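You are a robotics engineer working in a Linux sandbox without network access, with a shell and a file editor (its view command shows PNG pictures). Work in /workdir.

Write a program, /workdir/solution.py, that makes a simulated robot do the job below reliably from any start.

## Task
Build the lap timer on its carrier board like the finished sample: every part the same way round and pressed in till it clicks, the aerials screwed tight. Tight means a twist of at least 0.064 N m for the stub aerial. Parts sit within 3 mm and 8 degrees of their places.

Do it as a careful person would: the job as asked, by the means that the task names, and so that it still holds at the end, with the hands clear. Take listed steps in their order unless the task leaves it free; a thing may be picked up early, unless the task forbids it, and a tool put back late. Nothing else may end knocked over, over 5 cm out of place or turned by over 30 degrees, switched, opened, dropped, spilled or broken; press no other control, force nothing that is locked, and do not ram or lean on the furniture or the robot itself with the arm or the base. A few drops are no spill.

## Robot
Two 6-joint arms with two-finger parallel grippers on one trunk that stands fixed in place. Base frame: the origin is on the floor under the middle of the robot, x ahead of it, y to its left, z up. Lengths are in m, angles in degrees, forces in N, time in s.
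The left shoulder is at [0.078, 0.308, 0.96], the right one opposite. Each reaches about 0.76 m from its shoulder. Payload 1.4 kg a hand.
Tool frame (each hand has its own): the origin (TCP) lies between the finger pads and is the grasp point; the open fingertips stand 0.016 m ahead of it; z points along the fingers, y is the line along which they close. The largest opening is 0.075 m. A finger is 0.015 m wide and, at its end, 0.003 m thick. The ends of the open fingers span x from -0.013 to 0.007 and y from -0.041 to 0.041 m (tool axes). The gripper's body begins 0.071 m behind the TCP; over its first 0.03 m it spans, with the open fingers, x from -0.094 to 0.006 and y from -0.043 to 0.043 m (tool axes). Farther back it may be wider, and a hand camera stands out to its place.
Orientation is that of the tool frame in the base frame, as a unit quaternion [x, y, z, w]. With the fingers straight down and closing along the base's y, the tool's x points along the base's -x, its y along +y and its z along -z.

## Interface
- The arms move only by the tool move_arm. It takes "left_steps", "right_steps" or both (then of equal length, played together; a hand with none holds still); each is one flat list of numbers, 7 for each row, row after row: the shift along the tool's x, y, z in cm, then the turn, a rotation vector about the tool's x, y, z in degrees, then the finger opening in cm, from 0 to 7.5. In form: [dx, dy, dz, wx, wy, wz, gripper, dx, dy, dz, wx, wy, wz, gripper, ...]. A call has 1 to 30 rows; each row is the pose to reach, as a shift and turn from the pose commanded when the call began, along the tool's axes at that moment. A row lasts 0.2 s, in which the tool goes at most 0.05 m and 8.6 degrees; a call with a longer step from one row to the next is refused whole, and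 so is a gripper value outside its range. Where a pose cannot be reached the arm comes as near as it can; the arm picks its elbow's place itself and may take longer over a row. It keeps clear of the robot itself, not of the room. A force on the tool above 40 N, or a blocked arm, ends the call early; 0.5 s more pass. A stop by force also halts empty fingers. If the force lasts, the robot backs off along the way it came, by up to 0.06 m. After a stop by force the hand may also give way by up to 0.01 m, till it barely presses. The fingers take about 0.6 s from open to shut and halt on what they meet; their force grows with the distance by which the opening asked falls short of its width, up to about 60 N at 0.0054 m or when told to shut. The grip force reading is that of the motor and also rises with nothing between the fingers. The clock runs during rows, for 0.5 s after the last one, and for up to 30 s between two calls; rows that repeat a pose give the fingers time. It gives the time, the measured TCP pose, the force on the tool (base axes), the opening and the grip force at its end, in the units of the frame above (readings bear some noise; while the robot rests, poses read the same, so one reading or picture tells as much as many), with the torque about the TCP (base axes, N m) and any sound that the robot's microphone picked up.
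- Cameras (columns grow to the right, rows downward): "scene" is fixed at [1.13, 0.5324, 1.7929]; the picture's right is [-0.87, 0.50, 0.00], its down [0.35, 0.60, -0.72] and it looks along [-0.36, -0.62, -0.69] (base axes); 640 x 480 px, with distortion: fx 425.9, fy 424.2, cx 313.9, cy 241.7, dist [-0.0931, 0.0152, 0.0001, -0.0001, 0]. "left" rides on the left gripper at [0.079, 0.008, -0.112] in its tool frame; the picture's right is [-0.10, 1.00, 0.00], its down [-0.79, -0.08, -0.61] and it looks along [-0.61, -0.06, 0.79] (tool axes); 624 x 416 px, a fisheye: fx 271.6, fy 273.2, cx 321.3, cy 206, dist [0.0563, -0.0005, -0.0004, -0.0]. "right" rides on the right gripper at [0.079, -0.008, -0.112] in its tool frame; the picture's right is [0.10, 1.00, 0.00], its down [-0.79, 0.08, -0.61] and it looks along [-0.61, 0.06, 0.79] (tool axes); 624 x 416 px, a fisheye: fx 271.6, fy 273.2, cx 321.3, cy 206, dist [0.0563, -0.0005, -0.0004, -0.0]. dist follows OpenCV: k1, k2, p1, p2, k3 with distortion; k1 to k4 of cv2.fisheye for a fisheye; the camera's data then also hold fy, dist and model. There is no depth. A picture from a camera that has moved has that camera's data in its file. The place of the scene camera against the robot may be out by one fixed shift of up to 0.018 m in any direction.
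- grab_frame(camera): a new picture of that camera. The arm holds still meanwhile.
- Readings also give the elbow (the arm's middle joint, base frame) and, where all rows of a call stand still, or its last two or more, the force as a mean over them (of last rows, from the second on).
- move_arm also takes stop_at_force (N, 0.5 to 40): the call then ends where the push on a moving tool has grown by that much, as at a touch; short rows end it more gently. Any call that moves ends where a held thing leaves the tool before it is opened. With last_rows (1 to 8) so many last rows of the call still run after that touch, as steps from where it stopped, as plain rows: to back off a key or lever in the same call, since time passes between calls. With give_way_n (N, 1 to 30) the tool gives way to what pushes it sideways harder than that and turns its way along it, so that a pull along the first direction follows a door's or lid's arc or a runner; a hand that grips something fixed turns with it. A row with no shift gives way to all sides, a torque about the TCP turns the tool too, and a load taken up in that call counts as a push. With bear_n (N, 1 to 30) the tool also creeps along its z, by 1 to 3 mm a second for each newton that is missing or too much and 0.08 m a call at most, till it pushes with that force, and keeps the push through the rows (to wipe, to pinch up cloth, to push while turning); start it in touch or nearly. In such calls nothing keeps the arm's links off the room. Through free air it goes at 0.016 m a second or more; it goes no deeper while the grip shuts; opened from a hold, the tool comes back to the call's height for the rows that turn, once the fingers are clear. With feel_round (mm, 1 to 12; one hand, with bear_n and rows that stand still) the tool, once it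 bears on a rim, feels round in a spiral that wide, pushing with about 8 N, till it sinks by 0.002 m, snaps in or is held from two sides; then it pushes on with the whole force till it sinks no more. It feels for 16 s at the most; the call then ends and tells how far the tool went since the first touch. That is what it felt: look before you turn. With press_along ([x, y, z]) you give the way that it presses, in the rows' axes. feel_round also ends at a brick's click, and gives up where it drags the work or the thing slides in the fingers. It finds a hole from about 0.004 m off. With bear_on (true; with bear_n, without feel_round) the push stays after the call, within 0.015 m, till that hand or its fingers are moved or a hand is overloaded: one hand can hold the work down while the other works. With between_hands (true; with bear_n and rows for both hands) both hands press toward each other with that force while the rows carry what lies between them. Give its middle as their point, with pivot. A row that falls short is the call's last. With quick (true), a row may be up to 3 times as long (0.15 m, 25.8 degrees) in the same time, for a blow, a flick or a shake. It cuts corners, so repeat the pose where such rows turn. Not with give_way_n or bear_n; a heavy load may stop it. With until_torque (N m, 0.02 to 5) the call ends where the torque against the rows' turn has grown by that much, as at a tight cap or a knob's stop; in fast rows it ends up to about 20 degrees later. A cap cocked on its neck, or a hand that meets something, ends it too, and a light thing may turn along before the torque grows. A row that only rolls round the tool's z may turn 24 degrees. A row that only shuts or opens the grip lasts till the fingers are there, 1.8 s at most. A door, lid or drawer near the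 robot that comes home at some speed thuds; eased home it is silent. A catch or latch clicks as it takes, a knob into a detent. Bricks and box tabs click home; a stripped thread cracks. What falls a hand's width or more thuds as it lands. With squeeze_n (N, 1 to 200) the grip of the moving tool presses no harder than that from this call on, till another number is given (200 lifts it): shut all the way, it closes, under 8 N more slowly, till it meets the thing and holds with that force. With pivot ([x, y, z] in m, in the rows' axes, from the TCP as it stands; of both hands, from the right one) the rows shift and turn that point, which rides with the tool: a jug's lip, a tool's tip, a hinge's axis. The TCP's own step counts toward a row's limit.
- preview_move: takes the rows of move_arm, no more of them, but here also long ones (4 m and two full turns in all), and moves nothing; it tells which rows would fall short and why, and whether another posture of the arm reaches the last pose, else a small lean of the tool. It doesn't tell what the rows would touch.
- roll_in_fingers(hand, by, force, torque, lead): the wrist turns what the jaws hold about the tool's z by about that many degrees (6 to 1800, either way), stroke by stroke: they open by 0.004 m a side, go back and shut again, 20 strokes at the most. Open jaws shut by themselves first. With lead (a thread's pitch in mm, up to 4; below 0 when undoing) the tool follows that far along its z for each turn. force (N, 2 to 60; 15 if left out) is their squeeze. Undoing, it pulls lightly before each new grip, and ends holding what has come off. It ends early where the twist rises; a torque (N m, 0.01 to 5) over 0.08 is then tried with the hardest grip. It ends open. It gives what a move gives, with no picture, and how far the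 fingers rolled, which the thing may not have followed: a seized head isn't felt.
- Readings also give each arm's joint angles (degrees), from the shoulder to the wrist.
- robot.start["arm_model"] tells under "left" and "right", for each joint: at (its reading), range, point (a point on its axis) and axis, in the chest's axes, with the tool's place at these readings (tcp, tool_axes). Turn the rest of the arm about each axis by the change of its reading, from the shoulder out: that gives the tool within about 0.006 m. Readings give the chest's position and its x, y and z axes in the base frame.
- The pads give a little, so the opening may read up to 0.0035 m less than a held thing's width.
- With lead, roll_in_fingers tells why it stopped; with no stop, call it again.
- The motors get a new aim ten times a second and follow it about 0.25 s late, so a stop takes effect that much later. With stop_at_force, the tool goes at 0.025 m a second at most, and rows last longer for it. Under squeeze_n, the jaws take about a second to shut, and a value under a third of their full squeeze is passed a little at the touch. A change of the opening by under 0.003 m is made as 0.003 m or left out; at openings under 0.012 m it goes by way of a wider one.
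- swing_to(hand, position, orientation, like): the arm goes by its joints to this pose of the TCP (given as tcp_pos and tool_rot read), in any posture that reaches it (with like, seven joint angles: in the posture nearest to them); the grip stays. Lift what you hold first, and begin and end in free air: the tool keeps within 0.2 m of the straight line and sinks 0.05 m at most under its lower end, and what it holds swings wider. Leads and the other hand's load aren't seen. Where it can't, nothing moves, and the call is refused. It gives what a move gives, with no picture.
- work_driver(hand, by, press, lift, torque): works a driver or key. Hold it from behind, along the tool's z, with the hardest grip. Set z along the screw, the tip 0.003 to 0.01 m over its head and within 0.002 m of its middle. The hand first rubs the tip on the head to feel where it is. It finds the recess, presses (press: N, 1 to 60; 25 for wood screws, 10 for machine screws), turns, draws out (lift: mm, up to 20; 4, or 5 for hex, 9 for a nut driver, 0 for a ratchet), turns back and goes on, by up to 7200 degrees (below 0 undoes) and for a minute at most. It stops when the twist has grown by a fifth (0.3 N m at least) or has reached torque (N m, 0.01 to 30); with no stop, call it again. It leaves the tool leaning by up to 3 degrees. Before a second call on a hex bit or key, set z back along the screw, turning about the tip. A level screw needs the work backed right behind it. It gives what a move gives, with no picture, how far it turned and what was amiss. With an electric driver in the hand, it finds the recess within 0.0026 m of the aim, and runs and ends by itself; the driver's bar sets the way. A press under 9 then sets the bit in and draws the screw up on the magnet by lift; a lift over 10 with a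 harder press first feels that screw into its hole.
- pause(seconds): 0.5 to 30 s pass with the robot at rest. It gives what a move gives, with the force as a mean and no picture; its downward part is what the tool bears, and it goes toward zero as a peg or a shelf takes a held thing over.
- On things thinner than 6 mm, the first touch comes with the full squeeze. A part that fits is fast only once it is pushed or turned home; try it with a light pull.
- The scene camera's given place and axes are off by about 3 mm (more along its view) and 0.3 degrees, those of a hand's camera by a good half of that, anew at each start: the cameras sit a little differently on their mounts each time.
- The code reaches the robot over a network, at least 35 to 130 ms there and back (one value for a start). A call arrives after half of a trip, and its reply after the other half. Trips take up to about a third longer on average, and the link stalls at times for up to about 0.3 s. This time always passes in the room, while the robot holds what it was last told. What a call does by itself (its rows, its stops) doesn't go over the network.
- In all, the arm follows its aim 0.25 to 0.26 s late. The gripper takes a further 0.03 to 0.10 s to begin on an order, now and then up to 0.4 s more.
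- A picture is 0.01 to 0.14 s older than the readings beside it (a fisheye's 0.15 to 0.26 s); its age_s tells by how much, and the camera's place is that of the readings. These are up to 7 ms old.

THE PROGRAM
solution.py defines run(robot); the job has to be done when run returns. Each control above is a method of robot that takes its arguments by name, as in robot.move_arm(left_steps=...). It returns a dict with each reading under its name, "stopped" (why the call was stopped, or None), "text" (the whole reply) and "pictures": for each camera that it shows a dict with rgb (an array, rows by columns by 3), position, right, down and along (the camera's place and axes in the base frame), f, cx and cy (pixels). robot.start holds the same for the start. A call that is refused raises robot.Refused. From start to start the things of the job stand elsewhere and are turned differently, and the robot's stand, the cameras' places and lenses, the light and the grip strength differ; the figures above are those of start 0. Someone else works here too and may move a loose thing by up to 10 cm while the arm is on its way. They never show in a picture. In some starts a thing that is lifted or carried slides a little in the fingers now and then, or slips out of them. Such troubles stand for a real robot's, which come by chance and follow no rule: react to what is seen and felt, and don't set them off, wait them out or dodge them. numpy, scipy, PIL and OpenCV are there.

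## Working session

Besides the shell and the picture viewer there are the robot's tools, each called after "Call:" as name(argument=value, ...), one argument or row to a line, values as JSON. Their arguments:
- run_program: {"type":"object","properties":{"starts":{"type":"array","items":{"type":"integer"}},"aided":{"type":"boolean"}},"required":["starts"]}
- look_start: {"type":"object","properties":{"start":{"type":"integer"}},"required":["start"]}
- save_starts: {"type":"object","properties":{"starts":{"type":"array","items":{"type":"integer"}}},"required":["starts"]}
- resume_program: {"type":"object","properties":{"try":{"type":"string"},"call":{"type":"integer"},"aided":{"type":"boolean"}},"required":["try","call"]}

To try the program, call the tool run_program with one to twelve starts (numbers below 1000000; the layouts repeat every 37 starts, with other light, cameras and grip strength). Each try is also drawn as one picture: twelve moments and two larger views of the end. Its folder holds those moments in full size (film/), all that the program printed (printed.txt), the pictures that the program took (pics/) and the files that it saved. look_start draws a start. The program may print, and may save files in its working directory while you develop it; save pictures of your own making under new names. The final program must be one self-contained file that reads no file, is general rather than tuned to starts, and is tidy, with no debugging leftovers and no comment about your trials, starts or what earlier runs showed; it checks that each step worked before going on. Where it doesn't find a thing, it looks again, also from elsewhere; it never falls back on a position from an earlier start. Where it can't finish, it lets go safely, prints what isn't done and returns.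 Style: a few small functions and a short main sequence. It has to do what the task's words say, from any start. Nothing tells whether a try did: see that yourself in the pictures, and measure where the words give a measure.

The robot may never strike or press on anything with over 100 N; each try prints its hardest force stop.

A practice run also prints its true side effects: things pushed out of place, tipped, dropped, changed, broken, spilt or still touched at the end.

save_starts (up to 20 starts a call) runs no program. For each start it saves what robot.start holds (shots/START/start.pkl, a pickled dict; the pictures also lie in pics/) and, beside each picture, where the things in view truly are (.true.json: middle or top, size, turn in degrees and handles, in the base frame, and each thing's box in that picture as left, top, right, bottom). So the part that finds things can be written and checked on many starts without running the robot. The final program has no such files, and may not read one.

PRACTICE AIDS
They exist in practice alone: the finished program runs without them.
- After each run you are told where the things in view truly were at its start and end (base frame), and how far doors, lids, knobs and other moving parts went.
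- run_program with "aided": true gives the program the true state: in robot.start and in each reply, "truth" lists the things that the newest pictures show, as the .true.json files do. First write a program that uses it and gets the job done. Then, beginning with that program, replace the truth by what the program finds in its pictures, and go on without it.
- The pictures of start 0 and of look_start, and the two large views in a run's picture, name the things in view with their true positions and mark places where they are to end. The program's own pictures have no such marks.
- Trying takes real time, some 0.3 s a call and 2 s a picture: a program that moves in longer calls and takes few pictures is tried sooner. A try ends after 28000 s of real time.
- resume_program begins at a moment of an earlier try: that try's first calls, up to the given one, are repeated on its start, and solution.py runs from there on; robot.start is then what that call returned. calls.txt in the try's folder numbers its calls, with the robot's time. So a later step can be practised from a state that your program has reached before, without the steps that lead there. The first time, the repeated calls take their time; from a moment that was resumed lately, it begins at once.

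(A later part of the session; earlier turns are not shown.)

```bash
cd /workdir; cat src/a_geometry.py src/b_models.py; cat dev/hooks.py
```

```text
"""Builds the lap timer on its carrier board.

Lengths are in mm and angles in degrees. Poses are 4 x 4 matrices in the carrier's frame:
x away from the robot, y to its left, z up from the top of the carrier's circuit board.
"""
from contextlib import suppress
from dataclasses import dataclass
from functools import cache, cached_property

import cv2
import numpy as np
from scipy.ndimage import map_coordinates, maximum_filter1d
from scipy.optimize import least_squares
from scipy.spatial import ConvexHull
from scipy.spatial.transform import Rotation

cv2.setNumThreads(1)
inv, norm, F32 = np.linalg.inv, np.linalg.norm, np.float32
UP = np.array([0, 0, 1.0])


class Trouble(Exception):
    """A step did not work."""


class Missing(Trouble):
    """A part is nowhere to be seen."""


# ---------------------------------------------------------------- poses and convex solids

def at(x=0.0, y=0.0, z=0.0):
    """A shift. Arrays give a stack of poses."""
    shift = np.stack(np.broadcast_arrays(x, y, z), -1)
    pose = np.tile(np.eye(4), shift.shape[:-1] + (1, 1))
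    pose[..., :3, 3] = shift
    return pose


def turn(axis, angle):
    """A turn about 'x', 'y' or 'z'. Arrays give a stack of poses."""
    a, b = {'x': (1, 2), 'y': (2, 0), 'z': (0, 1)}[axis]
    angle = np.radians(angle)
    pose = np.tile(np.eye(4), np.shape(angle) + (1, 1))
    pose[..., a, a] = pose[..., b, b] = np.cos(angle)
    pose[..., b, a] = np.sin(angle)
    pose[..., a, b] = -np.sin(angle)
    return pose


def frame(axes, origin):
    pose = at(*origin)
    pose[:3, :3] = axes
    return pose


def step(change):
    """The pose of a shift and a rotation vector."""
    return frame(Rotation.from_rotvec(change[3:], degrees=True).as_matrix(), change[:3])


def gap(a, b):
    """The shift and rotation vector that lead from pose a to pose b, in the axes of a."""
    d = inv(a) @ b
    return np.concatenate([d[..., :3, 3], Rotation.from_matrix(d[..., :3, :3]).as_rotvec(degrees=True)], -1)


def spread(*deviations, pose=np.eye(4)):
    """The inverse covariance of a body's steps, from the deviations along the axes of a pose on the body."""
    flow = gap(pose, np.array([step(d) for d in np.eye(6) * 1e-3]) @ pose).T * 1e3 / np.c_[list(deviations)]
    return flow.T @ flow


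def put(pose, points):
    return np.asarray(points) @ pose[:3, :3].T + pose[:3, 3]


def origin(pose):
    return pose[..., :3, 3]


def facing(eye, point):
    """The pose at a point whose z runs along the line of sight and whose x is level."""
    along = point - origin(eye)
    across = np.cross(along, [.01, 0, 1])
    axes = np.stack([across, np.cross(along, across), along], 1)
    return frame(axes / norm(axes, axis=0), point)


@dataclass(eq=False)
class Solid:
    """The points p with normals @ p <= offsets; each face has a colour."""
    normals: np.ndarray
    offsets: np.ndarray
    corners: np.ndarray
    colours: np.ndarray


def moved(pose, solids):
    turned = [s.normals @ pose[:3, :3].T for s in solids]
    return [Solid(n, s.offsets + n @ origin(pose), put(pose, s.corners), s.colours) for s, n in zip(solids, turned)]


def prism(outline, low, high, side, top=None, bottom=None):
    edges = np.roll(outline, -1, 0) - outline
    out = edges[:, ::-1] * [1, -1] / norm(edges, axis=1, keepdims=True)
    normals = np.r_[[[0, 0, 1], [0, 0, -1]], np.pad(out, ((0, 0), (0, 1)))]
    offsets = np.r_[high, -low, (out * outline).sum(1)]
    if np.abs(edges).max() > 30:  # long edges bulge in a fisheye picture
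        outline = np.concatenate([outline + edges * share for share in np.arange(0, 1, .1)])
    corners = np.concatenate([np.c_[outline, np.full(len(outline), z)] for z in (low, high)])
    return Solid(normals, offsets, corners, np.array([top or side, bottom or side] + [side] * len(out), F32))


def box(x, y, length, width, *rest, **colours):
    return prism(np.array([[1, 1], [-1, 1], [-1, -1], [1, -1]]) * [length / 2, width / 2] + [x, y], *rest, **colours)


def rod(x, y, diameter, *rest, sides=16, **colours):
    angles = (np.arange(sides) + .5) * 2 * np.pi / sides
    return prism(np.c_[np.cos(angles), np.sin(angles)] * diameter / 2 + [x, y], *rest, **colours)


def hull(points, colour):
    planes = np.unique(ConvexHull(points).equations.round(5), axis=0)
    return Solid(planes[:, :3], -planes[:, 3], np.array(points), np.array([colour] * len(planes), F32))


def corners(solids):
    return np.concatenate([s.corners for s in solids])


# ---------------------------------------------------------------- the carrier, the bench, the parts, the hand

BLACK, DARK, GREY, SILVER, WHITE = (28, 28, 30), (38, 36, 38), (120, 120, 120), (180, 180, 182), (195, 195, 196)
RED, GREEN, GOLD, BOARD = (190, 48, 42), (70, 180, 86), (165, 130, 52), (42, 92, 60)
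ORANGE, YELLOW, BRICK, MAROON = (204, 106, 55), (182, 150, 38), (135, 38, 30), (95, 16, 14)
PURPLE, NAVY, BLUE, STEEL = (88, 52, 135), (28, 52, 115), (66, 132, 175), (138, 136, 142)
WOOD, PINK, PLANK, SLATE = (183, 155, 106), (197, 140, 158), (173, 149, 116), (130, 130, 132)
CARRIER_HEIGHT = 771.6
BENCH = -11.6
ROWS = (-81, -27, 27, 81)


def socket(x, y, length, width, low=0.0):
    walls = [box(x + s * (length - 1.5) / 2, y, 1.5, width, low, low + 6.8, GREY, WHITE) for s in (1, -1)]
    walls += [box(x, y + s * (width - 1.5) / 2, length - 3, 1.5, low, low + 6.8, GREY, WHITE) for s in (1, -1)]
    for wall in walls:
        wall.colours[wall.normals[:, :2] @ (wall.corners.mean(0)[:2] - [x, y]) < -.5] = 74
    return walls + [box(x, y, length - 1.5, width - 1.5, low, low + .3, (45, 45, 45))]


def legend(x, y, length, width, colour=(115, 150, 132)):
    return [box(x, y, length, width, 0, .05, colour)]


def bay(x, y, length, width, spacing, far, near):
    """The two sockets of a module and the print round them."""
    solids = socket(x + spacing, y, 8.05, far + 3.6) + socket(x - spacing, y, 8.05, near + 3.6)
    for s in (1, -1):
        solids += legend(x + s * (length + 3) / 2, y, .6, width + 3, WHITE)
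        solids += legend(x, y + s * (width + 3) / 2, length + 3, .6, WHITE)
    return solids + legend(x, y, 4.5, min(width - 3, 29))


def carrier():
    solids = [box(0, 0, 140.6, 219.6, -2, 0, BOARD), box(0, 0, 146.3, 225.6, BENCH, -2, (68, 70, 84))]
    for y in ROWS:
        solids += bay(30, y, 28, 24, 10, 18, 11)
        solids += [rod(58, y, 11, 0, 5.9, GOLD, sides=6), rod(58, y, 5.5, 0, 10.8, GOLD, sides=10)]
    solids += bay(-32, 4, 48, 22, 19, 16, 10) + bay(-10, -44, 26, 40, 9, 26, 14) + bay(-10, -93, 24, 20, 8, 15, 9)
    solids += socket(58, 54, 12.6, 14.6) + socket(58, -54, 13.6, 13.6)
    for y, colour in ((-32, RED), (-61, GREEN)):
        solids += [box(-50, y, 11.8, 11.8, 0, 4.8, colour), rod(-50, y, 3.9, 0, 8.5, DARK, sides=8)]
    solids += [box(-50, -93, 12.8, 12.8, 0, 6.7, (100, 98, 108)), rod(-50, -93, 6, 0, 16, GREY, sides=10)]
    for x in (-14, -50):
        solids += [box(x, 68, 19, 72, 0, 1.8, DARK), box(x, 33.6, 19, 3.2, 0, 13.8, DARK, RED),
                   box(x, 102.4, 19, 3.2, 0, 13.8, DARK),
                   box(x, 53.2, 2.3, 9.6, 0, 1.9, RED), box(x, 53.2, 9.6, 2.3, 0, 1.9, RED)]
        solids += [box(x + a, 68 + b, 2.7, 7.6, 0, 10.8, DARK) for a in (10.9, -10.9) for b in (23.7, -23.7)]
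    solids += [rod(x, y, 6, 0, 1.5, GREY, sides=8) for x in (66, -66) for y in (105.5, -105.5)]
    for words in ((45, 54, 4, 15), (45, -54, 3.5, 19), (-62, -32, 5, 18), (-62, -61, 4.5, 19), (-64, -91, 5, 19),
                  (-66, 67, 4.5, 52)):
        solids += legend(*words)
    return solids


def module(length, width, spacing, far, near, colour, strip):
    """A module's two headers, its board and its white strip, which marks the +x end."""
    x, along, across = strip
    return [box(spacing, 0, 4.5, far, 0, 6.4, BLACK), box(-spacing, 0, 4.5, near, 0, 6.4, BLACK),
            box(0, 0, length, width, 6.4, 8, colour), box(x, 0, along, across, 6.4, 8.2, WHITE)]


@dataclass(eq=False)
class Kind:
    """A sort of part. Its origin is the middle of its underside; a cell's is its minus end."""
    name: str
    solids: list
    seats: list       # its poses on the finished board
    size: tuple
    symmetry: int     # how many turns about z look and fit alike
    holds: tuple      # heights at which it may be gripped
    floor: float      # how low the fingertips may reach on it when it goes in
    rim: float        # how far over its seat it rests when it misses
    lean: tuple       # how far it is tipped along x and y to hook an edge into its socket; below 0 if it has the hole
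    round: bool = True

    @cached_property
    def bulk(self):
        """Points all through it, about its middle."""
        points = (np.indices((11, 11, 11)).reshape(3, -1).T - 5) / 11 * self.size
        inside = [((points + [0, 0, self.size[2] / 2]) @ s.normals.T <= s.offsets).all(1) for s in self.solids]
        return points[np.any(inside, 0)]


LOGGER_SOCKETS = socket(8, 0, 8.05, 17.7, 8.1) + socket(-8, 0, 8.05, 11.7, 8.1)
FINS = [box(-3, y * 3.53, 17.2, 1.15, 8, 16, MAROON, BRICK) for y in range(-2, 3)]
RECEIVER = Kind('video receiver', module(28, 24, 10, 18, 11, BLACK, (11.66, 3.3, 20))
                + [box(-2.05, 0, 21.3, 22.1, 8, 15, SILVER), box(4.4, 0, 5, 17, 8, 15.1, ORANGE)],
                [at(30, y) for y in ROWS], (28, 24, 15), 1, (7.2,), .8, 6.8, (8, 4), False)
PROCESSOR = Kind('processor', module(48, 22, 19, 16, 10, BOARD, (19, 4.15, 16.4)) + LOGGER_SOCKETS
                 + [box(-20.1, 0, 6.8, 8.3, 8, 10.8, STEEL), box(.4, 0, 8.7, 8.7, 8, 9, BLACK)],
                 [at(-32, 4)], (48, 22, 14.9), 1, (7.2,), .8, 6.8, (7, 4), False)
LOGGER = Kind('logger', module(24, 22, 8, 15, 9, PURPLE, (9.3, 3.3, 18.7))
              + [box(-2.16, 0, 16.5, 20.8, 8, 13, STEEL), box(-2, 0, 11, 13.1, 8, 13.1, PURPLE)],
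              [at(-32, 4, 8.1)], (24, 22, 13), 1, (7.2,), .8, 6.8, (8, 4), False)
DISPLAY = Kind('display', module(26, 40, 9, 26, 14, NAVY, (10.6, 3.1, 28.5)) + [box(-2.3, 0, 20, 38.9, 8, 14, BLACK)],
               [at(-10, -44)], (26, 40, 14), 1, (7.2,), .8, 6.8, (8, 4), False)
POWER = Kind('power module', module(24, 20, 8, 15, 9, BRICK, (9.1, 3.3, 16.6)) + FINS + [box(-3, 0, 17.2, 14, 8, 10, MAROON)],
             [at(-10, -93)], (24, 20, 16), 1, (7.2,), .8, 6.8, (8, 4), False)
BUZZER = Kind('buzzer', [box(0, 0, 10, 10, 0, 6.8, BLACK), rod(0, 0, 16, 6.8, 17, DARK), rod(0, 0, 3.3, 7, 17.1, GREY)],
              [at(58, -54)], (16, 16, 17), 4, (13.7,), 7.5, 6.8, (6, 6))
FUSE = Kind('fuse', [box(0, 0, 9, 11, 0, 6.8, DARK), box(0, 0, 12, 14, 6.8, 20, YELLOW),
                     box(0, 0, 7.3, 9.6, 19, 20.1, WHITE)],
            [at(58, 54)], (12, 14, 20), 2, (14.5,), 7.5, 6.8, (6, 6), False)
CELL = Kind('cell', [rod(0, 0, 18, 0, 53.9, BLUE), rod(0, 0, 18.1, 53.9, 64.2, RED), rod(0, 0, 7, 60, 65.5, SILVER)],
            [at(x, 100.5, 10.8) @ turn('x', 90) for x in (-14, -50)], (18, 18, 65), 24, (32.5,), -1, 12, (0, 4))
AERIAL = Kind('stub aerial', [rod(0, 0, 11.4, 0, 8.15, GOLD), rod(0, 0, 5.5, -.1, 5, BLACK),
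                              rod(0, 0, 13, 8.15, 47.6, DARK), rod(0, 0, 7.5, 40, 50, DARK)],
              [at(58, y, 5.9) for y in ROWS], (13, 13, 50), 24, (26, 37), 10, 4.9, (-4, -4))
STOP_CAP, START_CAP = (Kind(name, [rod(0, 0, 15, 0, 11, colour), rod(0, 0, 4.4, -.1, 5, BLACK)],
                            [at(-50, y, 4.8)], (15, 15, 11), 24, (7,), -1, 3.7, (-5, -5))
                       for name, colour, y in (('red key cap', RED, -32), ('green key cap', GREEN, -61)))
KNOB = Kind('menu knob', [rod(0, 0, 20, 0, 16, (165, 152, 140), (152, 150, 154)), rod(0, 0, 6.5, -.1, 5, BLACK)],
            [at(-50, -93, 8)], (20, 20, 16), 24, (9,), -1, 8, (-5, -5))
KINDS = (FUSE, BUZZER, AERIAL, RECEIVER, POWER, DISPLAY, PROCESSOR, LOGGER, CELL, KNOB, START_CAP, STOP_CAP)


def kit_tray():
    solids = [box(-38, 234, 203, 168, 0, 10, PLANK)] + [rod(42, y, 5, 0, 16, SILVER) for y in (168, 212, 256, 300)]
    for x in (-16, -68):
        solids += [box(x, 234, 18.5, 64, 0, 12, PLANK)]
        solids += [box(x + a, 234 + b, 2.6, 8, 0, 21, PLANK) for a in (10.7, -10.7) for b in (24, -24)]
    return moved(at(z=BENCH), solids)


CARRIER = carrier()
TABLE = box(20.5, -176, 400, 1050, -32, BENCH, (90, 60, 45), WOOD)
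LEDGE = box(20.5, 449, 400, 200, -50, -32, SLATE)  # the lower table at the bench's left end
MAT = [box(-77.5, -290, 128, 280, BENCH, BENCH + 6, PINK)]
TRAY = kit_tray()
SAMPLE = moved(at(97.4, -300.2, -1.5), CARRIER + [s for k in KINDS for seat in k.seats for s in moved(seat, k.solids)])
SIGN = [rod(168, -143, 72, BENCH, 2, DARK), box(170, -143, 30, 110, BENCH, 130, DARK)]
SCALE, DRONE = box(180, 250, 172, 152, BENCH, 8, DARK), box(200, -520, 190, 170, BENCH, 90, DARK)
BIN = box(60, 450, 394, 146, -32, -2, DARK)
FIXTURES = SAMPLE + SIGN + [SCALE, DRONE, BIN]

# Cross-sections of a finger from tip to root: tool z, front x, back x, thickness.
FINGER = np.array([(16, 5, -6, 3), (-13, 6.6, -30.7, 7), (-38, 7, -55, 17), (-48, 7, -95, 23), (-71, 7, -95, 24)])


def finger_rings(opening, side):
    return np.array([[(x, side * (opening / 2 + y), z) for x, y in ((front, .4), (front, t), (back, t), (back, .5))]
                     for z, front, back, t in FINGER])


def hand_solids(opening):
    rings = [finger_rings(opening, side) for side in (1, -1)]
    pieces = [hull(np.r_[r[i], r[i + 1]], DARK) for i in range(len(FINGER) - 1) for r in rings]
    return pieces + [box(-44, 0, 100, 86, -101, -69, DARK)]


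import pickle,time,sys,traceback,copy
np.set_printoptions(precision=1,suppress=True,linewidth=200,legacy='1.25')
LOG=dict(views=[],states={},fits=[]);T0=time.time()
class Proxy:
    def __init__(s,r): s.r=r;s.start=r.start;s.Refused=r.Refused;s.n=0;s.last=r.start;s.truth=None
    def __getattr__(s,k):
        f=getattr(s.r,k)
        def g(**kw):
            s.n+=1
            try: r=f(**kw)
            except s.Refused as e: say('   REFUSED',k,str(e)[:200]);raise
            if 'time' in r: s.last=r
            if r.get('truth'): s.truth=r['truth']
            ex={a:b for a,b in r.items() if ('out of reach' in a or a in('stopped','heard')) and b}
            if ex: say('   <%s>'%k,str(ex)[:260])
            return r
        return g
PX=[None];BENCHES=[None]
TR=open('trace.txt','w')
def say(*a): print('[%d %.0f %.0f/%.0f]'%(PX[0].n,PX[0].last['time'],time.time()-T0,time.process_time()),*a,flush=True,file=TR)
def wrap(cls,name,after=None,before=None):
    f=getattr(cls,name) if cls else globals()[name]
    def g(*a,**k):
        c=before(*a,**k) if before else None
        r=f(*a,**k)
        if after: after(r,c,*a,**k)
        return r
    setattr(cls,name,g) if cls else globals().__setitem__(name,g)
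def hd(h): return 'p%.0f y%.0f l%.0f'%(np.degrees(np.arcsin(-h[2,0])),np.degrees(np.arctan2(-h[0,1],h[1,1])),np.degrees(np.arcsin(h[2,1])))
def pd(p): return '%s %s yaw %.0f tilt %.0f q%.2f'%(p.kind.name,p.middle,np.degrees(np.arctan2(*(p.pose[1::-1,0] if abs(p.pose[2,2])>.7 else p.pose[1::-1,2]))),np.degrees(np.arccos(np.clip(p.pose[2,2],-1,1))),p.quality)
def wgap(a,b): return np.r_[origin(b)-origin(a),Rotation.from_matrix(b[:3,:3]@a[:3,:3].T).as_rotvec(degrees=True)]
def snap_parts(P): return [(KINDS.index(p.kind),p.pose,p.quality) for p in P]
def _look(v,c,s):
    b=BENCHES[0];LOG['views'].append(dict(n=PX[0].n,arm=s.name,view=v,cam0=v.camera,truth=PX[0].truth,base=s.rig.base,carrier=b.carrier,loose=snap_parts(b.loose),fitted=snap_parts(b.fitted),tray=b.tray[0].corners[0]-TRAY[0].corners[0],mat=b.mat[0].corners[0]-MAT[0].corners[0]))
wrap(Arm,'look',_look)
def _locate(r,c,s,view,part,guess,prior,*a,**k):
    LOG['fits'].append(dict(view=len(LOG['views'])-1,kind=KINDS.index(part.kind),start=c,guess=guess,prior=prior,pose=r[1],match=r[0]))
    say('   locate v%d m%.2f'%(len(LOG['views'])-1,r[0]),'moved',wgap(c,r[1]),'reg',None if view.information is None else wgap(LOG['views'][-1]['cam0']@inv(view.mount),view.tool))
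wrap(Bench,'locate',_locate,lambda s,view,part,*a,**k:part.pose)
wrap(Bench,'scan',lambda r,c,s,v,centre,radius:say(' scan v%d'%(len(LOG['views'])-1),centre,[pd(p) for p in s.loose if p not in c] if radius<100 else [p.kind.name[:9] for p in s.loose if p not in c]),lambda s,*a:list(s.loose))
wrap(Hold,'take',lambda r,c,s:say('  taken w%.1f'%s.arm.width,'slip',gap(s.planned,s.grasp.pose)),lambda s:say(' take',pd(s.part),s.arm.name,hd(s.part.pose@s.grasp.pose),'cost %.1f'%s.grasp.cost))
wrap(Planner,'best_seat',lambda r,c,s,arm,g,w:say('  goal SEAT',None if r is None else (hd(s.seat@r@g),'slack %.0f'%arm.slack(s.seat@r@g))))
wrap(Planner,'best_stage',lambda r,c,s,arm,g,w:say('  goal stage',None if r is None else (origin(r),hd(r@g),'slack %.0f'%arm.slack(r@g))))
wrap(Hold,'comes_free',lambda r,c,s:say('   FREE',r,'%.1f'%(s.arm.pose[2,3]-c)),lambda s:s.arm.pose[2,3])
wrap(Hold,'abandon',None,lambda s,p:say('  ABANDON w%.1f'%s.arm.width,origin(s.arm.pose)))
wrap(Hold,'find',lambda r,c,s,v:LOG.__setitem__('last',r))
wrap(Bench,'search',None,lambda s,k,a:say(' SEARCH',k.name,a))
wrap(None,'in_the_way',lambda r,c,*a:r and say(' BLOCKER',pd(r),a[-1]))
def print(*a,file=None,**k):
    import builtins
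    if file: return builtins.print(*a,file=file,**k)
    e=sys.exc_info()[1]
    say('TROUBLE' if e else 'RESULT',*a,'' if e is None or isinstance(e,Trouble) else 'Error '+traceback.format_exc()[-900:])
    if not e: builtins.print(*a)
    elif not isinstance(e,(Trouble,PX[0].Refused)):
        LOG['bugs']=LOG.get('bugs',0)+1
        if LOG['bugs']>2: raise e
def truth_near(b,p):
    T=[t for t in PX[0].truth or [] if t['name']==NAMES[KINDS.index(p.kind)]]
    t=min(T,key=lambda t:norm(put(b.rig.base,np.multiply(t['centre'],1e3))-p.middle),default=None)
    return t and (put(b.rig.base,np.multiply(t['centre'],1e3)),t['yaw'],t['tilt'])
NAMES=['yellow fuse','round buzzer','stub aerial','video receiver module','red power module','blue display module','green processor module','purple logger module','round cell','menu knob','green key cap','red key cap']
def off(h,pose,seat): return gap(h.bench.carrier@at(*origin(seat)),pose@inv(seat)@at(*origin(seat)))
def felt(f): return off(f.hold,inv(f.hold.drift)@f.arm.pose@inv(f.hold.grasp.pose),f.seat)
def _sight(r,c,s,resting=None,**k):
    seat=min(s.kind.seats,key=lambda t:norm(origin(t)-origin(s.part.pose)));m,raw=LOG['last']
    if norm(origin(seat)-origin(s.part.pose))<35 and not k:
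        seat=min((seat@turn('z',a*360/s.kind.symmetry) for a in range(s.kind.symmetry)),key=lambda t:norm(off(s,s.part.pose,t)[3:]))
        say('   AT' if resting is None else '   ON',off(s,s.part.pose,seat),'raw',off(s,raw,seat),'slip',gap(s.planned,s.grasp.pose),'m%.2f'%m,'' if resting is None else 'want z%.1f'%off(s,resting,seat)[2])
    if s.kind is BUZZER: say('   SPIN',pd(s.part),truth_near(s.bench,s.part))
wrap(Hold,'sight',_sight)
wrap(Fitting,'hook',lambda r,c,s,w,aim:say('   HOOKED',w.sum(0)[:2],aim[:2],felt(s)))
wrap(Fitting,'press',lambda r,c,s,*a:say('   PUSH',a[0],r,felt(s)))
wrap(Fitting,'screw',lambda r,c,s:say('   SCREWED',r,felt(s),truth_near(s.hold.bench,s.hold.part)))
wrap(Arm,'lower',lambda r,c,s,p,h,t=False:say('   lower',h,int(t),r,'lag',(s.lag*10)))
wrap(Bench,'look',lambda r,c,s,*a:say('   CARRIER',gap(np.eye(4),s.carrier)) if c is not s.carrier else 0,lambda s,*a:s.carrier)
ARMKEYS=('errors','tcp_sightings','opening','load','aim','lag','stopped','lens')
def save_state(b,**extra):
    LOG['states'][PX[0].n]=copy.deepcopy(dict(base=b.rig.base,arms=[{k:(vars(a)[k] if k!='lens' else dict(f=a.lens.focal[0],fy=a.lens.focal[1],cx=a.lens.centre[0],cy=a.lens.centre[1],dist=a.lens.dist)) for k in ARMKEYS} for a in b.rig.arms],sightings=[b.rig.sightings[a] for a in b.rig.arms],carrier=b.carrier,failures=b.failures,missed=snap_parts(b.missed),loose=snap_parts(b.loose),fitted=snap_parts(b.fitted),tray=b.tray[0].corners[0]-TRAY[0].corners[0],mat=b.mat[0].corners[0]-MAT[0].corners[0],extra=extra,time=PX[0].last['time']))
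def restore(robot,folder,n):
    d=pickle.load(open(f'/workdir/runs/{folder}/log.pkl','rb'))['states'][n]
    rig=Rig.__new__(Rig);rig.robot=robot;rig.time=0;rig.base=d['base'];arms=[]
    for (name,side),x in zip((('right',-1),('left',1)),d['arms']):
        a=Arm.__new__(Arm);vars(a).update(x,rig=rig,name=name,side=side);a.lens=Lens(dict(x['lens'],rgb=np.zeros((416,624,3))));a.joints=a.aim;a.width=a.opening;a.heard='';arms.append(a)
        if name+'_tcp_pos' in robot.start: a.note(robot.start)
    rig.arms=tuple(arms);rig.sightings=dict(zip(arms,d['sightings']));b=BENCHES[0]=Bench(rig)
    b.loose,b.fitted=([Part(KINDS[k],p,q) for k,p,q in d[w]] for w in('loose','fitted'));b.tray=moved(at(*d['tray']),TRAY);b.mat=moved(at(*d['mat']),MAT);b.carrier=d['carrier'];b.failures=d['failures'];b.missed=[Part(KINDS[k],p,q) for k,p,q in d['missed']];b.update();robot.n=n;b.extra=d.get('extra',{})
    return b
def find_state(robot):
    import glob
    for f in sorted(glob.glob('/workdir/runs/0[2-9]*/calls.txt'))[::-1]:
        for l in open(f):
            w=l.split()
            if len(w)>2 and w[0].isdigit() and abs(float(w[1])-robot.start['time'])<.06:
                try:
                    b=restore(robot,f.split('/')[-2],int(w[0]))
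                    if max(np.abs(a.aim-a.joints).max() for a in b.rig.arms)<4: say('RESUMED',f,w[0]);return b,f.split('/')[-2],int(w[0])
                except (KeyError,FileNotFoundError): pass
def dump(b):
    V=[dict({k:x for k,x in d.items() if k!='view'},camera=d['view'].camera,mount=d['view'].mount,opening=d['view'].opening,joints=d['view'].joints,information=d['view'].information) for d in LOG['views']]
    save_state(b);rig=b.rig
    pickle.dump(dict(LOG,views=V,base=rig.base,lens={a.name:dict(f=a.lens.focal[0],fy=a.lens.focal[1],cx=a.lens.centre[0],cy=a.lens.centre[1],dist=a.lens.dist) for a in rig.arms},errors={a.name:a.errors for a in rig.arms},tcp={a.name:a.tcp_sightings for a in rig.arms},sightings={a.name:rig.sightings[a] for a in rig.arms}),open('log.pkl','wb'))
wrap(None,'install',None,lambda b,k,seat,a:say('INSTALL',k.name,origin(seat)))
wrap(None,'advance',None,lambda b,*a:save_state(b))
wrap(Bench,'__init__',lambda r,c,s,rig:BENCHES.__setitem__(0,s))
def begin(robot):
    b=Bench(Rig(robot))
    for arm in b.rig.arms: b.rig.calibrate(arm);b.survey(arm)
    for p in b.loose: say('   ',pd(p))
    return b
_run=run
def run(robot):
    robot=PX[0]=Proxy(robot)
    try: globals().get('main',_run)(robot)
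    except Exception: say(traceback.format_exc());print(traceback.format_exc()[-400:])
    finally: say('END');dump(BENCHES[0])
```

```bash
cd /workdir; cat src/c_vision.py
```

```text
# ---------------------------------------------------------------- drawing solids and fitting them to pictures

SIDE_LIGHT = (.72, .66, .6)


def blur(image, sigma):
    return cv2.GaussianBlur(image, (0, 0), sigma)


def grow(image, pixels):
    return cv2.dilate(image, cv2.getStructuringElement(cv2.MORPH_ELLIPSE, (2 * pixels + 1,) * 2))


def tones(rgb):
    """Brightness and two colour differences, all logarithmic."""
    return np.log(np.asarray(rgb, F32) + 15) @ np.array([[.33, .9, .45], [.34, -.9, .45], [.33, 0, -.9]], F32)


def mean4(samples):
    return (samples[:, :, 0] + samples[:, :, 1] + samples[:, :, 2] + samples[:, :, 3]) * F32(.25)


class Lens:
    """A hand's fisheye, with four sample rays through each pixel."""

    def __init__(self, picture):
        self.focal = np.array([picture['f'], picture['fy']])
        self.centre = np.array([picture['cx'], picture['cy']])
        self.dist = picture['dist']
        self.size = np.array(picture['rgb'].shape[1::-1])
        pixels = np.stack(np.meshgrid(*map(np.arange, self.size)), -1)
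        samples = pixels[:, :, None] + np.array([[-1, -3], [3, -1], [1, 3], [-3, 1]]) / 8
        self.rays = np.ascontiguousarray(np.moveaxis(self.ray(samples), -1, 0), F32)
        self.lit = norm((pixels - self.centre) / self.focal, axis=-1) < 1.15

    def bend(self, angle):
        return angle * np.polyval([*self.dist[3::-1], 1], angle ** 2)

    def pixel(self, points):
        off = np.hypot(points[..., 0], points[..., 1]) + 1e-9
        return points[..., :2] * (self.bend(np.arctan2(off, points[..., 2])) / off)[..., None] * self.focal + self.centre

    def ray(self, pixels):
        flat = (pixels - self.centre) / self.focal
        off = norm(flat, axis=-1, keepdims=True) + 1e-12
        angles = np.linspace(0, 1.6, 3000)
        angle = np.interp(off, self.bend(angles), angles)
        return np.concatenate([flat / off * np.sin(angle), np.cos(angle)], -1)

    def window(self, points, pad):
        pixels = self.pixel(points)
        low = np.clip(pixels.min(0) - pad, 0, self.size - 8).astype(int)
        high = np.clip(pixels.max(0) + pad, low + 8, self.size).astype(int)
        return np.s_[low[1]:high[1], low[0]:high[0]]


class Drawing:
    """Bodies, each (solids, pose in the camera's frame), as a lens sees them within a window."""

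    def __init__(self, lens, bodies, window):
        self.rays = lens.rays[(slice(None), *window)]
        self.face = np.zeros(self.rays.shape[1:], np.int32)
        self.nearness = np.zeros(self.rays.shape[1:], F32)
        faces, count = [np.array([[-1, *WOOD, 0, 0, 0]])], 1
        for body, (solids, pose) in enumerate(bodies):
            eye = origin(inv(pose))
            pixels = lens.pixel(put(pose, corners(solids))) - [window[1].start, window[0].start]
            firsts = np.cumsum([0] + [len(s.corners) for s in solids[:-1]])
            lows = np.maximum(np.minimum.reduceat(pixels, firsts) - 1, 0).astype(int)
            highs = np.minimum(np.maximum.reduceat(pixels, firsts) + 2.5, self.face.shape[1::-1]).astype(int)
            for solid, (left, top), (right, bottom) in zip(solids, lows, highs):
                if right > left and bottom > top:
                    self.cast(solid.normals @ pose[:3, :3].T, solid.offsets - solid.normals @ eye,
                              np.s_[top:bottom, left:right], count)
                count += len(solid.offsets)
            colours = np.concatenate([s.colours for s in solids])
            faces.append(np.c_[np.full(len(colours), body), colours, np.concatenate([s.normals for s in solids])])
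        faces = np.concatenate(faces)
        self.body, self.colours, self.normals = faces[:, 0], faces[:, 1:4].astype(F32), faces[:, 4:]

    def cast(self, normals, distances, part, first):
        front = np.flatnonzero(distances < 0)
        if len(front):
            cuts = (normals / distances[:, None]).astype(F32) @ self.rays[(slice(None), *part)].reshape(3, -1)
            entry, nearness = cuts[front].min(0), self.nearness[part]
            hit = (entry > cuts[distances >= 0].max(0)) & (entry > nearness.ravel())
            nearness[hit.reshape(nearness.shape)] = entry[hit]
            self.face[part][hit.reshape(nearness.shape)] = first + front[cuts[front][:, hit].argmin(0)]

    def paint(self, image, usable, sigma, palette):
        """The drawing in the colours that suit the picture: one for each sort of face, shaded on large ones."""
        sorts = np.unique(np.c_[self.body, self.colours, np.round(self.normals * 1.4)], axis=0, return_inverse=True)[1]
        sort = sorts.ravel()[self.face]
        if palette is None:
            palette = np.zeros((sorts.max() + 1, 3), F32)
            palette[sorts.ravel()] = self.colours
            inside, outside = usable & (sort.min(2) > 0), usable & (sort.max(2) == 0)
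            if inside.any():
                palette *= np.clip(image[inside].mean(0) / mean4(palette[sort])[inside].mean(0), .6, 1.8).mean()
            if outside.any():
                palette[0] = np.median(image[outside], 0)
        seen = sort[usable].ravel()
        counts = np.bincount(seen, minlength=len(palette))
        covers = [blur(mean4((sort == k).astype(F32)), sigma) for k in sorted({0, *np.flatnonzero(counts > 12000)})]

        def painted():
            drawn = blur(mean4(palette[sort]), sigma)
            rest = image - drawn
            for cover in covers:
                pure = cover ** 4 * usable
                drawn += (cover / (blur(pure, 5 * sigma) + .01))[..., None] * blur(rest * pure[..., None], 5 * sigma)
            return drawn

        rest = np.clip(image - painted(), -50, 50)[usable]
        sums = np.stack([np.bincount(seen, np.repeat(rest[:, c], 4), len(palette)) for c in range(3)], 1)
        palette = palette + (sums / (counts[:, None] + 20)).astype(F32)
        return painted(), palette


@dataclass
class View:
    """A hand camera's picture with the camera's pose, the jaws' opening and the joints' readings."""
    rgb: np.ndarray
    lens: Lens
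    camera: np.ndarray
    mount: np.ndarray
    opening: float
    joints: np.ndarray
    information: np.ndarray = None  # what the carrier tells of the camera's pose, where it shows

    def __post_init__(self):
        self.hand = hand_solids(self.opening)
        self.clear = self.beside(self.hand)
        self.beyond_tips = self.beside(self.hand[4:])

    def beside(self, solids):
        """The pixels that these pieces of the hand leave free."""
        hidden = np.zeros(self.rgb.shape[:2], np.uint8)
        for solid in solids:
            outline = self.lens.pixel(put(inv(self.mount), solid.corners)).round().astype(np.int32)
            cv2.fillConvexPoly(hidden, cv2.convexHull(outline), 1)
        hidden[int(self.lens.pixel(put(inv(self.mount), [6, 0, -66]))[1]):] = 1
        return (grow(hidden, 3) == 0) & self.lens.lit

    @property
    def tool(self):
        return self.camera @ inv(self.mount)

    def pixel(self, points):
        return self.lens.pixel(put(inv(self.camera), points))

    def shows(self, solids):
        columns, rows = self.pixel(corners(solids)).T
        return map_coordinates(np.uint8(self.clear), [rows, columns], order=0).mean() > .85


def edge_equations(view, bodies, sigma, palette, usable):
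    """Normal equations for the step of the first body that brings its drawn edges onto the picture's."""
    solids, pose = bodies[0]
    window = view.lens.window(put(pose, corners(solids)), 8)
    drawing, usable = Drawing(view.lens, bodies, window), usable[window]
    image = blur(view.rgb[window].astype(F32), np.sqrt(sigma ** 2 - .45))
    drawn, palette = drawing.paint(image, usable, sigma, palette)
    body = drawing.body[drawing.face]
    own, other = (cv2.dilate(np.where(mine, drawing.nearness, 0).max(2), None, iterations=int(sigma + more))
                  for mine, more in ((body == 0, .6), (body > 0, 1.2)))
    slope = np.stack([cv2.Sobel(drawn, -1, a, 1 - a, scale=1 / 8) for a in (1, 0)], -1)
    edge = usable & (own > other * .985) & ((slope ** 2).sum((2, 3)) > 9)
    if edge.sum() < 20:
        return np.zeros((6, 6)), np.zeros(6), palette, 0.0
    points = put(inv(pose), drawing.rays[:, edge].mean(2).T / own[edge][:, None])
    pixels = view.lens.pixel(put(pose, points))
    flow = np.stack([view.lens.pixel(put(pose @ step(d), points)) - pixels for d in np.eye(6) * 1e-3], -1) * 1e3
    rest = image - drawn
    trust = 1 / (1 + blur((rest ** 2).sum(2), 1.5)[edge] / 500)
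    weight = trust / (60 * sigma)
    rows = (slope[edge] @ flow * weight[:, None, None]).reshape(-1, 6)
    return rows.T @ rows, -rows.T @ (rest[edge] * weight[:, None]).ravel(), palette, float((trust ** 2).mean())


def align(view, solids, pose, guess, prior, others=(), sigmas=(2, 2, 1.3, 1.3, .9, .9, .9)):
    """Refines a body's pose. The prior is the guess's inverse covariance, in the body's axes.

    Gives the pose, the information that the picture adds and how well the edges agree (0 to 1).
    """
    eye, palette = inv(view.camera), None
    others = [(view.hand[:4], inv(view.mount))] + [(s, eye @ p) for s, p in others]
    for sigma in sigmas:
        matrix, pull, palette, agreement = edge_equations(view, [(solids, eye @ pose), *others], sigma, palette,
                                                          view.beyond_tips)
        pose = pose @ step(np.linalg.solve(matrix + prior, pull + prior @ gap(pose, guess)))
    return pose, matrix, agreement


def match_patches(view, solids, reach, size):
    """Corrects the camera's pose roughly by seeking patches of the drawn solids. Gives how many agree."""
    lens, pose = view.lens, inv(view.camera)
    window = lens.window(put(pose, corners(solids)), 4)
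    drawing = Drawing(lens, [(solids, pose)], window)
    drawn = blur(mean4(drawing.colours[drawing.face]), 1.2)
    image = cv2.copyMakeBorder(blur(view.rgb.astype(F32), 1), *[reach] * 4, cv2.BORDER_REPLICATE)
    drawn, image = drawn - blur(drawn, 5), (image - blur(image, 5))[window[0].start:, window[1].start:]
    points, pixels = [], []
    for y in range(0, drawn.shape[0] - size + 1, size // 2):
        for x in range(0, drawn.shape[1] - size + 1, size // 2):
            patch, middle = np.s_[y:y + size, x:x + size], (y + size // 2, x + size // 2)
            if drawing.face[middle].min() and view.clear[window][patch].mean() > .85 and drawn[patch].std() > 8:
                field_of_search = image[y:y + size + 2 * reach, x:x + size + 2 * reach]
                _, best, _, place = cv2.minMaxLoc(cv2.matchTemplate(field_of_search, drawn[patch], cv2.TM_CCOEFF_NORMED))
                pixel = np.array([window[1].start + middle[1], window[0].start + middle[0]])
                if best > .45:
                    points.append(put(view.camera, lens.ray(pixel) / drawing.nearness[middle].mean()))
                    pixels.append(pixel + place - reach)
    if len(points) < 5:
        return 0

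    def misses(change):
        return lens.pixel(put(pose @ step(change), points)) - pixels

    change = np.zeros(6)
    for scale in (reach / 4, 1.5):
        change = least_squares(lambda c: np.r_[misses(c).ravel(), c * np.repeat([.07, .3], 3)], change,
                               loss='cauchy', f_scale=scale).x
    view.camera = inv(pose @ step(change))
    return int((norm(misses(change), axis=1) < 2.5).sum())


def register(view, solids, others=(), reaches=(16,), doubt=3.0):
    """Fixes the camera's pose by the carrier in its picture. Gives the fit's information, or None."""
    before = view.camera
    agreeing = min(match_patches(view, solids, reach, 24 + reach // 3) for reach in reaches)
    start, view.camera = before @ inv(view.camera), before
    if agreeing < 10:
        return None
    prior = spread(*[doubt] * 3, *[doubt / 4] * 3, pose=before)
    pose, information, _ = align(view, solids, start, np.eye(4), prior, others, (1.5, 1.1, .9, .9))
    view.camera = inv(pose) @ before
    return information


def likeness(view, solids, pose, scenery, reach=0):
    """How well the drawn body correlates with the picture where it fits best, and the pose that puts it there."""
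    eye = inv(view.camera)
    window = view.lens.window(put(eye @ pose, corners(solids)), 4)
    bodies = [(solids, eye @ pose), (view.hand[:4], inv(view.mount))] + [(s, eye @ p) for s, p in scenery]
    drawing = Drawing(view.lens, bodies, window)
    upward = np.where(drawing.body == 0, drawing.normals @ pose[2, :3], drawing.normals[:, 2]).clip(0, 1)[:, None]
    drawn = tones(blur(mean4((drawing.colours * (SIDE_LIGHT + upward * np.subtract(1, SIDE_LIGHT)))[drawing.face]), 1))
    own = grow(np.uint8((drawing.body[drawing.face] == 0).any(2)), 3).astype(F32) * view.clear[window]
    wider = tuple(slice(part.start, part.stop + 2 * reach) for part in window)
    seen, usable = (cv2.copyMakeBorder(image, *[reach] * 4, cv2.BORDER_CONSTANT)[wider]
                    for image in (tones(blur(view.rgb.astype(F32), .6)), view.clear.astype(F32)))

    def total(image, template):
        return cv2.matchTemplate(usable * image, own * template, cv2.TM_CCORR).astype(float)

    count, products, powers = total(1, 1) + 1e-3, 0, np.zeros((2, 1, 1))
    for a, b in zip(np.moveaxis(seen - seen.mean((0, 1)), -1, 0), np.moveaxis(drawn - drawn.mean((0, 1)), -1, 0)):
        sums = total(a, 1), total(1, b)
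        products = products + total(a, b) - sums[0] * sums[1] / count
        powers = powers + np.array([total(a * a, 1), total(1, b * b)]) - np.square(sums) / count
    scores = products / np.sqrt(np.abs(powers.prod(0)) + 1) * np.minimum(count / (.7 * own.sum() + 1), 1)
    row, column = np.unravel_index(scores.argmax(), scores.shape)
    middle = put(eye @ pose, corners(solids).mean(0))
    shift = view.lens.ray(view.lens.pixel(middle) + [column - reach, row - reach]) * norm(middle) - middle
    return scores.max(), at(*view.camera[:3, :3] @ shift) @ pose


def finger_offset(view, mount):
    """Where the TCP is in the camera's frame, from the edges of the open fingers."""
    grey, eye = blur(view.rgb.astype(F32).mean(2), .7), inv(mount)
    z, across, rows = np.arange(14, -37, -2.), np.arange(-9, 9.01, .1), []
    front, back, thick = (np.interp(-z, -FINGER[:, 0], column) for column in FINGER.T[1:])
    for side in (1, -1):
        outer = np.c_[front, side * (view.opening / 2 + thick), z]
        inner = np.c_[back, np.full(len(z), side * (view.opening / 2 + .5)), z][:11]
        for edge, way in ((put(eye, outer), side), (put(eye, inner), -side)):
            pixels = view.lens.pixel(edge)
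            normal = np.gradient(pixels, axis=0)[:, ::-1] * [1, -1]
            normal *= np.sign(normal[:, :1]) * way / norm(normal, axis=1, keepdims=True)
            lines = pixels[:, None] + normal[:, None] * across[:, None]
            shade = map_coordinates(grey, [lines[..., 1], lines[..., 0]])
            rise = (shade[:, 10:] - shade[:, :-10]) / (shade[:, :-10] + 20)
            rise *= np.minimum.accumulate(shade, 1)[:, :-10] < 70
            flow = [((view.lens.pixel(edge + d) - pixels) * normal).sum(1) * 10 for d in np.eye(3) * .1]
            rows.append(np.stack([across[5:-5][rise.argmax(1)], *flow], 1) * np.clip(rise.max(1) / .4, 0, 1)[:, None])
    rows = np.concatenate(rows)
    fit = least_squares(lambda x: np.r_[rows[:, 1:] @ x - rows[:, 0], x * .15], np.zeros(3), loss='cauchy', f_scale=.4)
    return origin(eye) + fit.x
```

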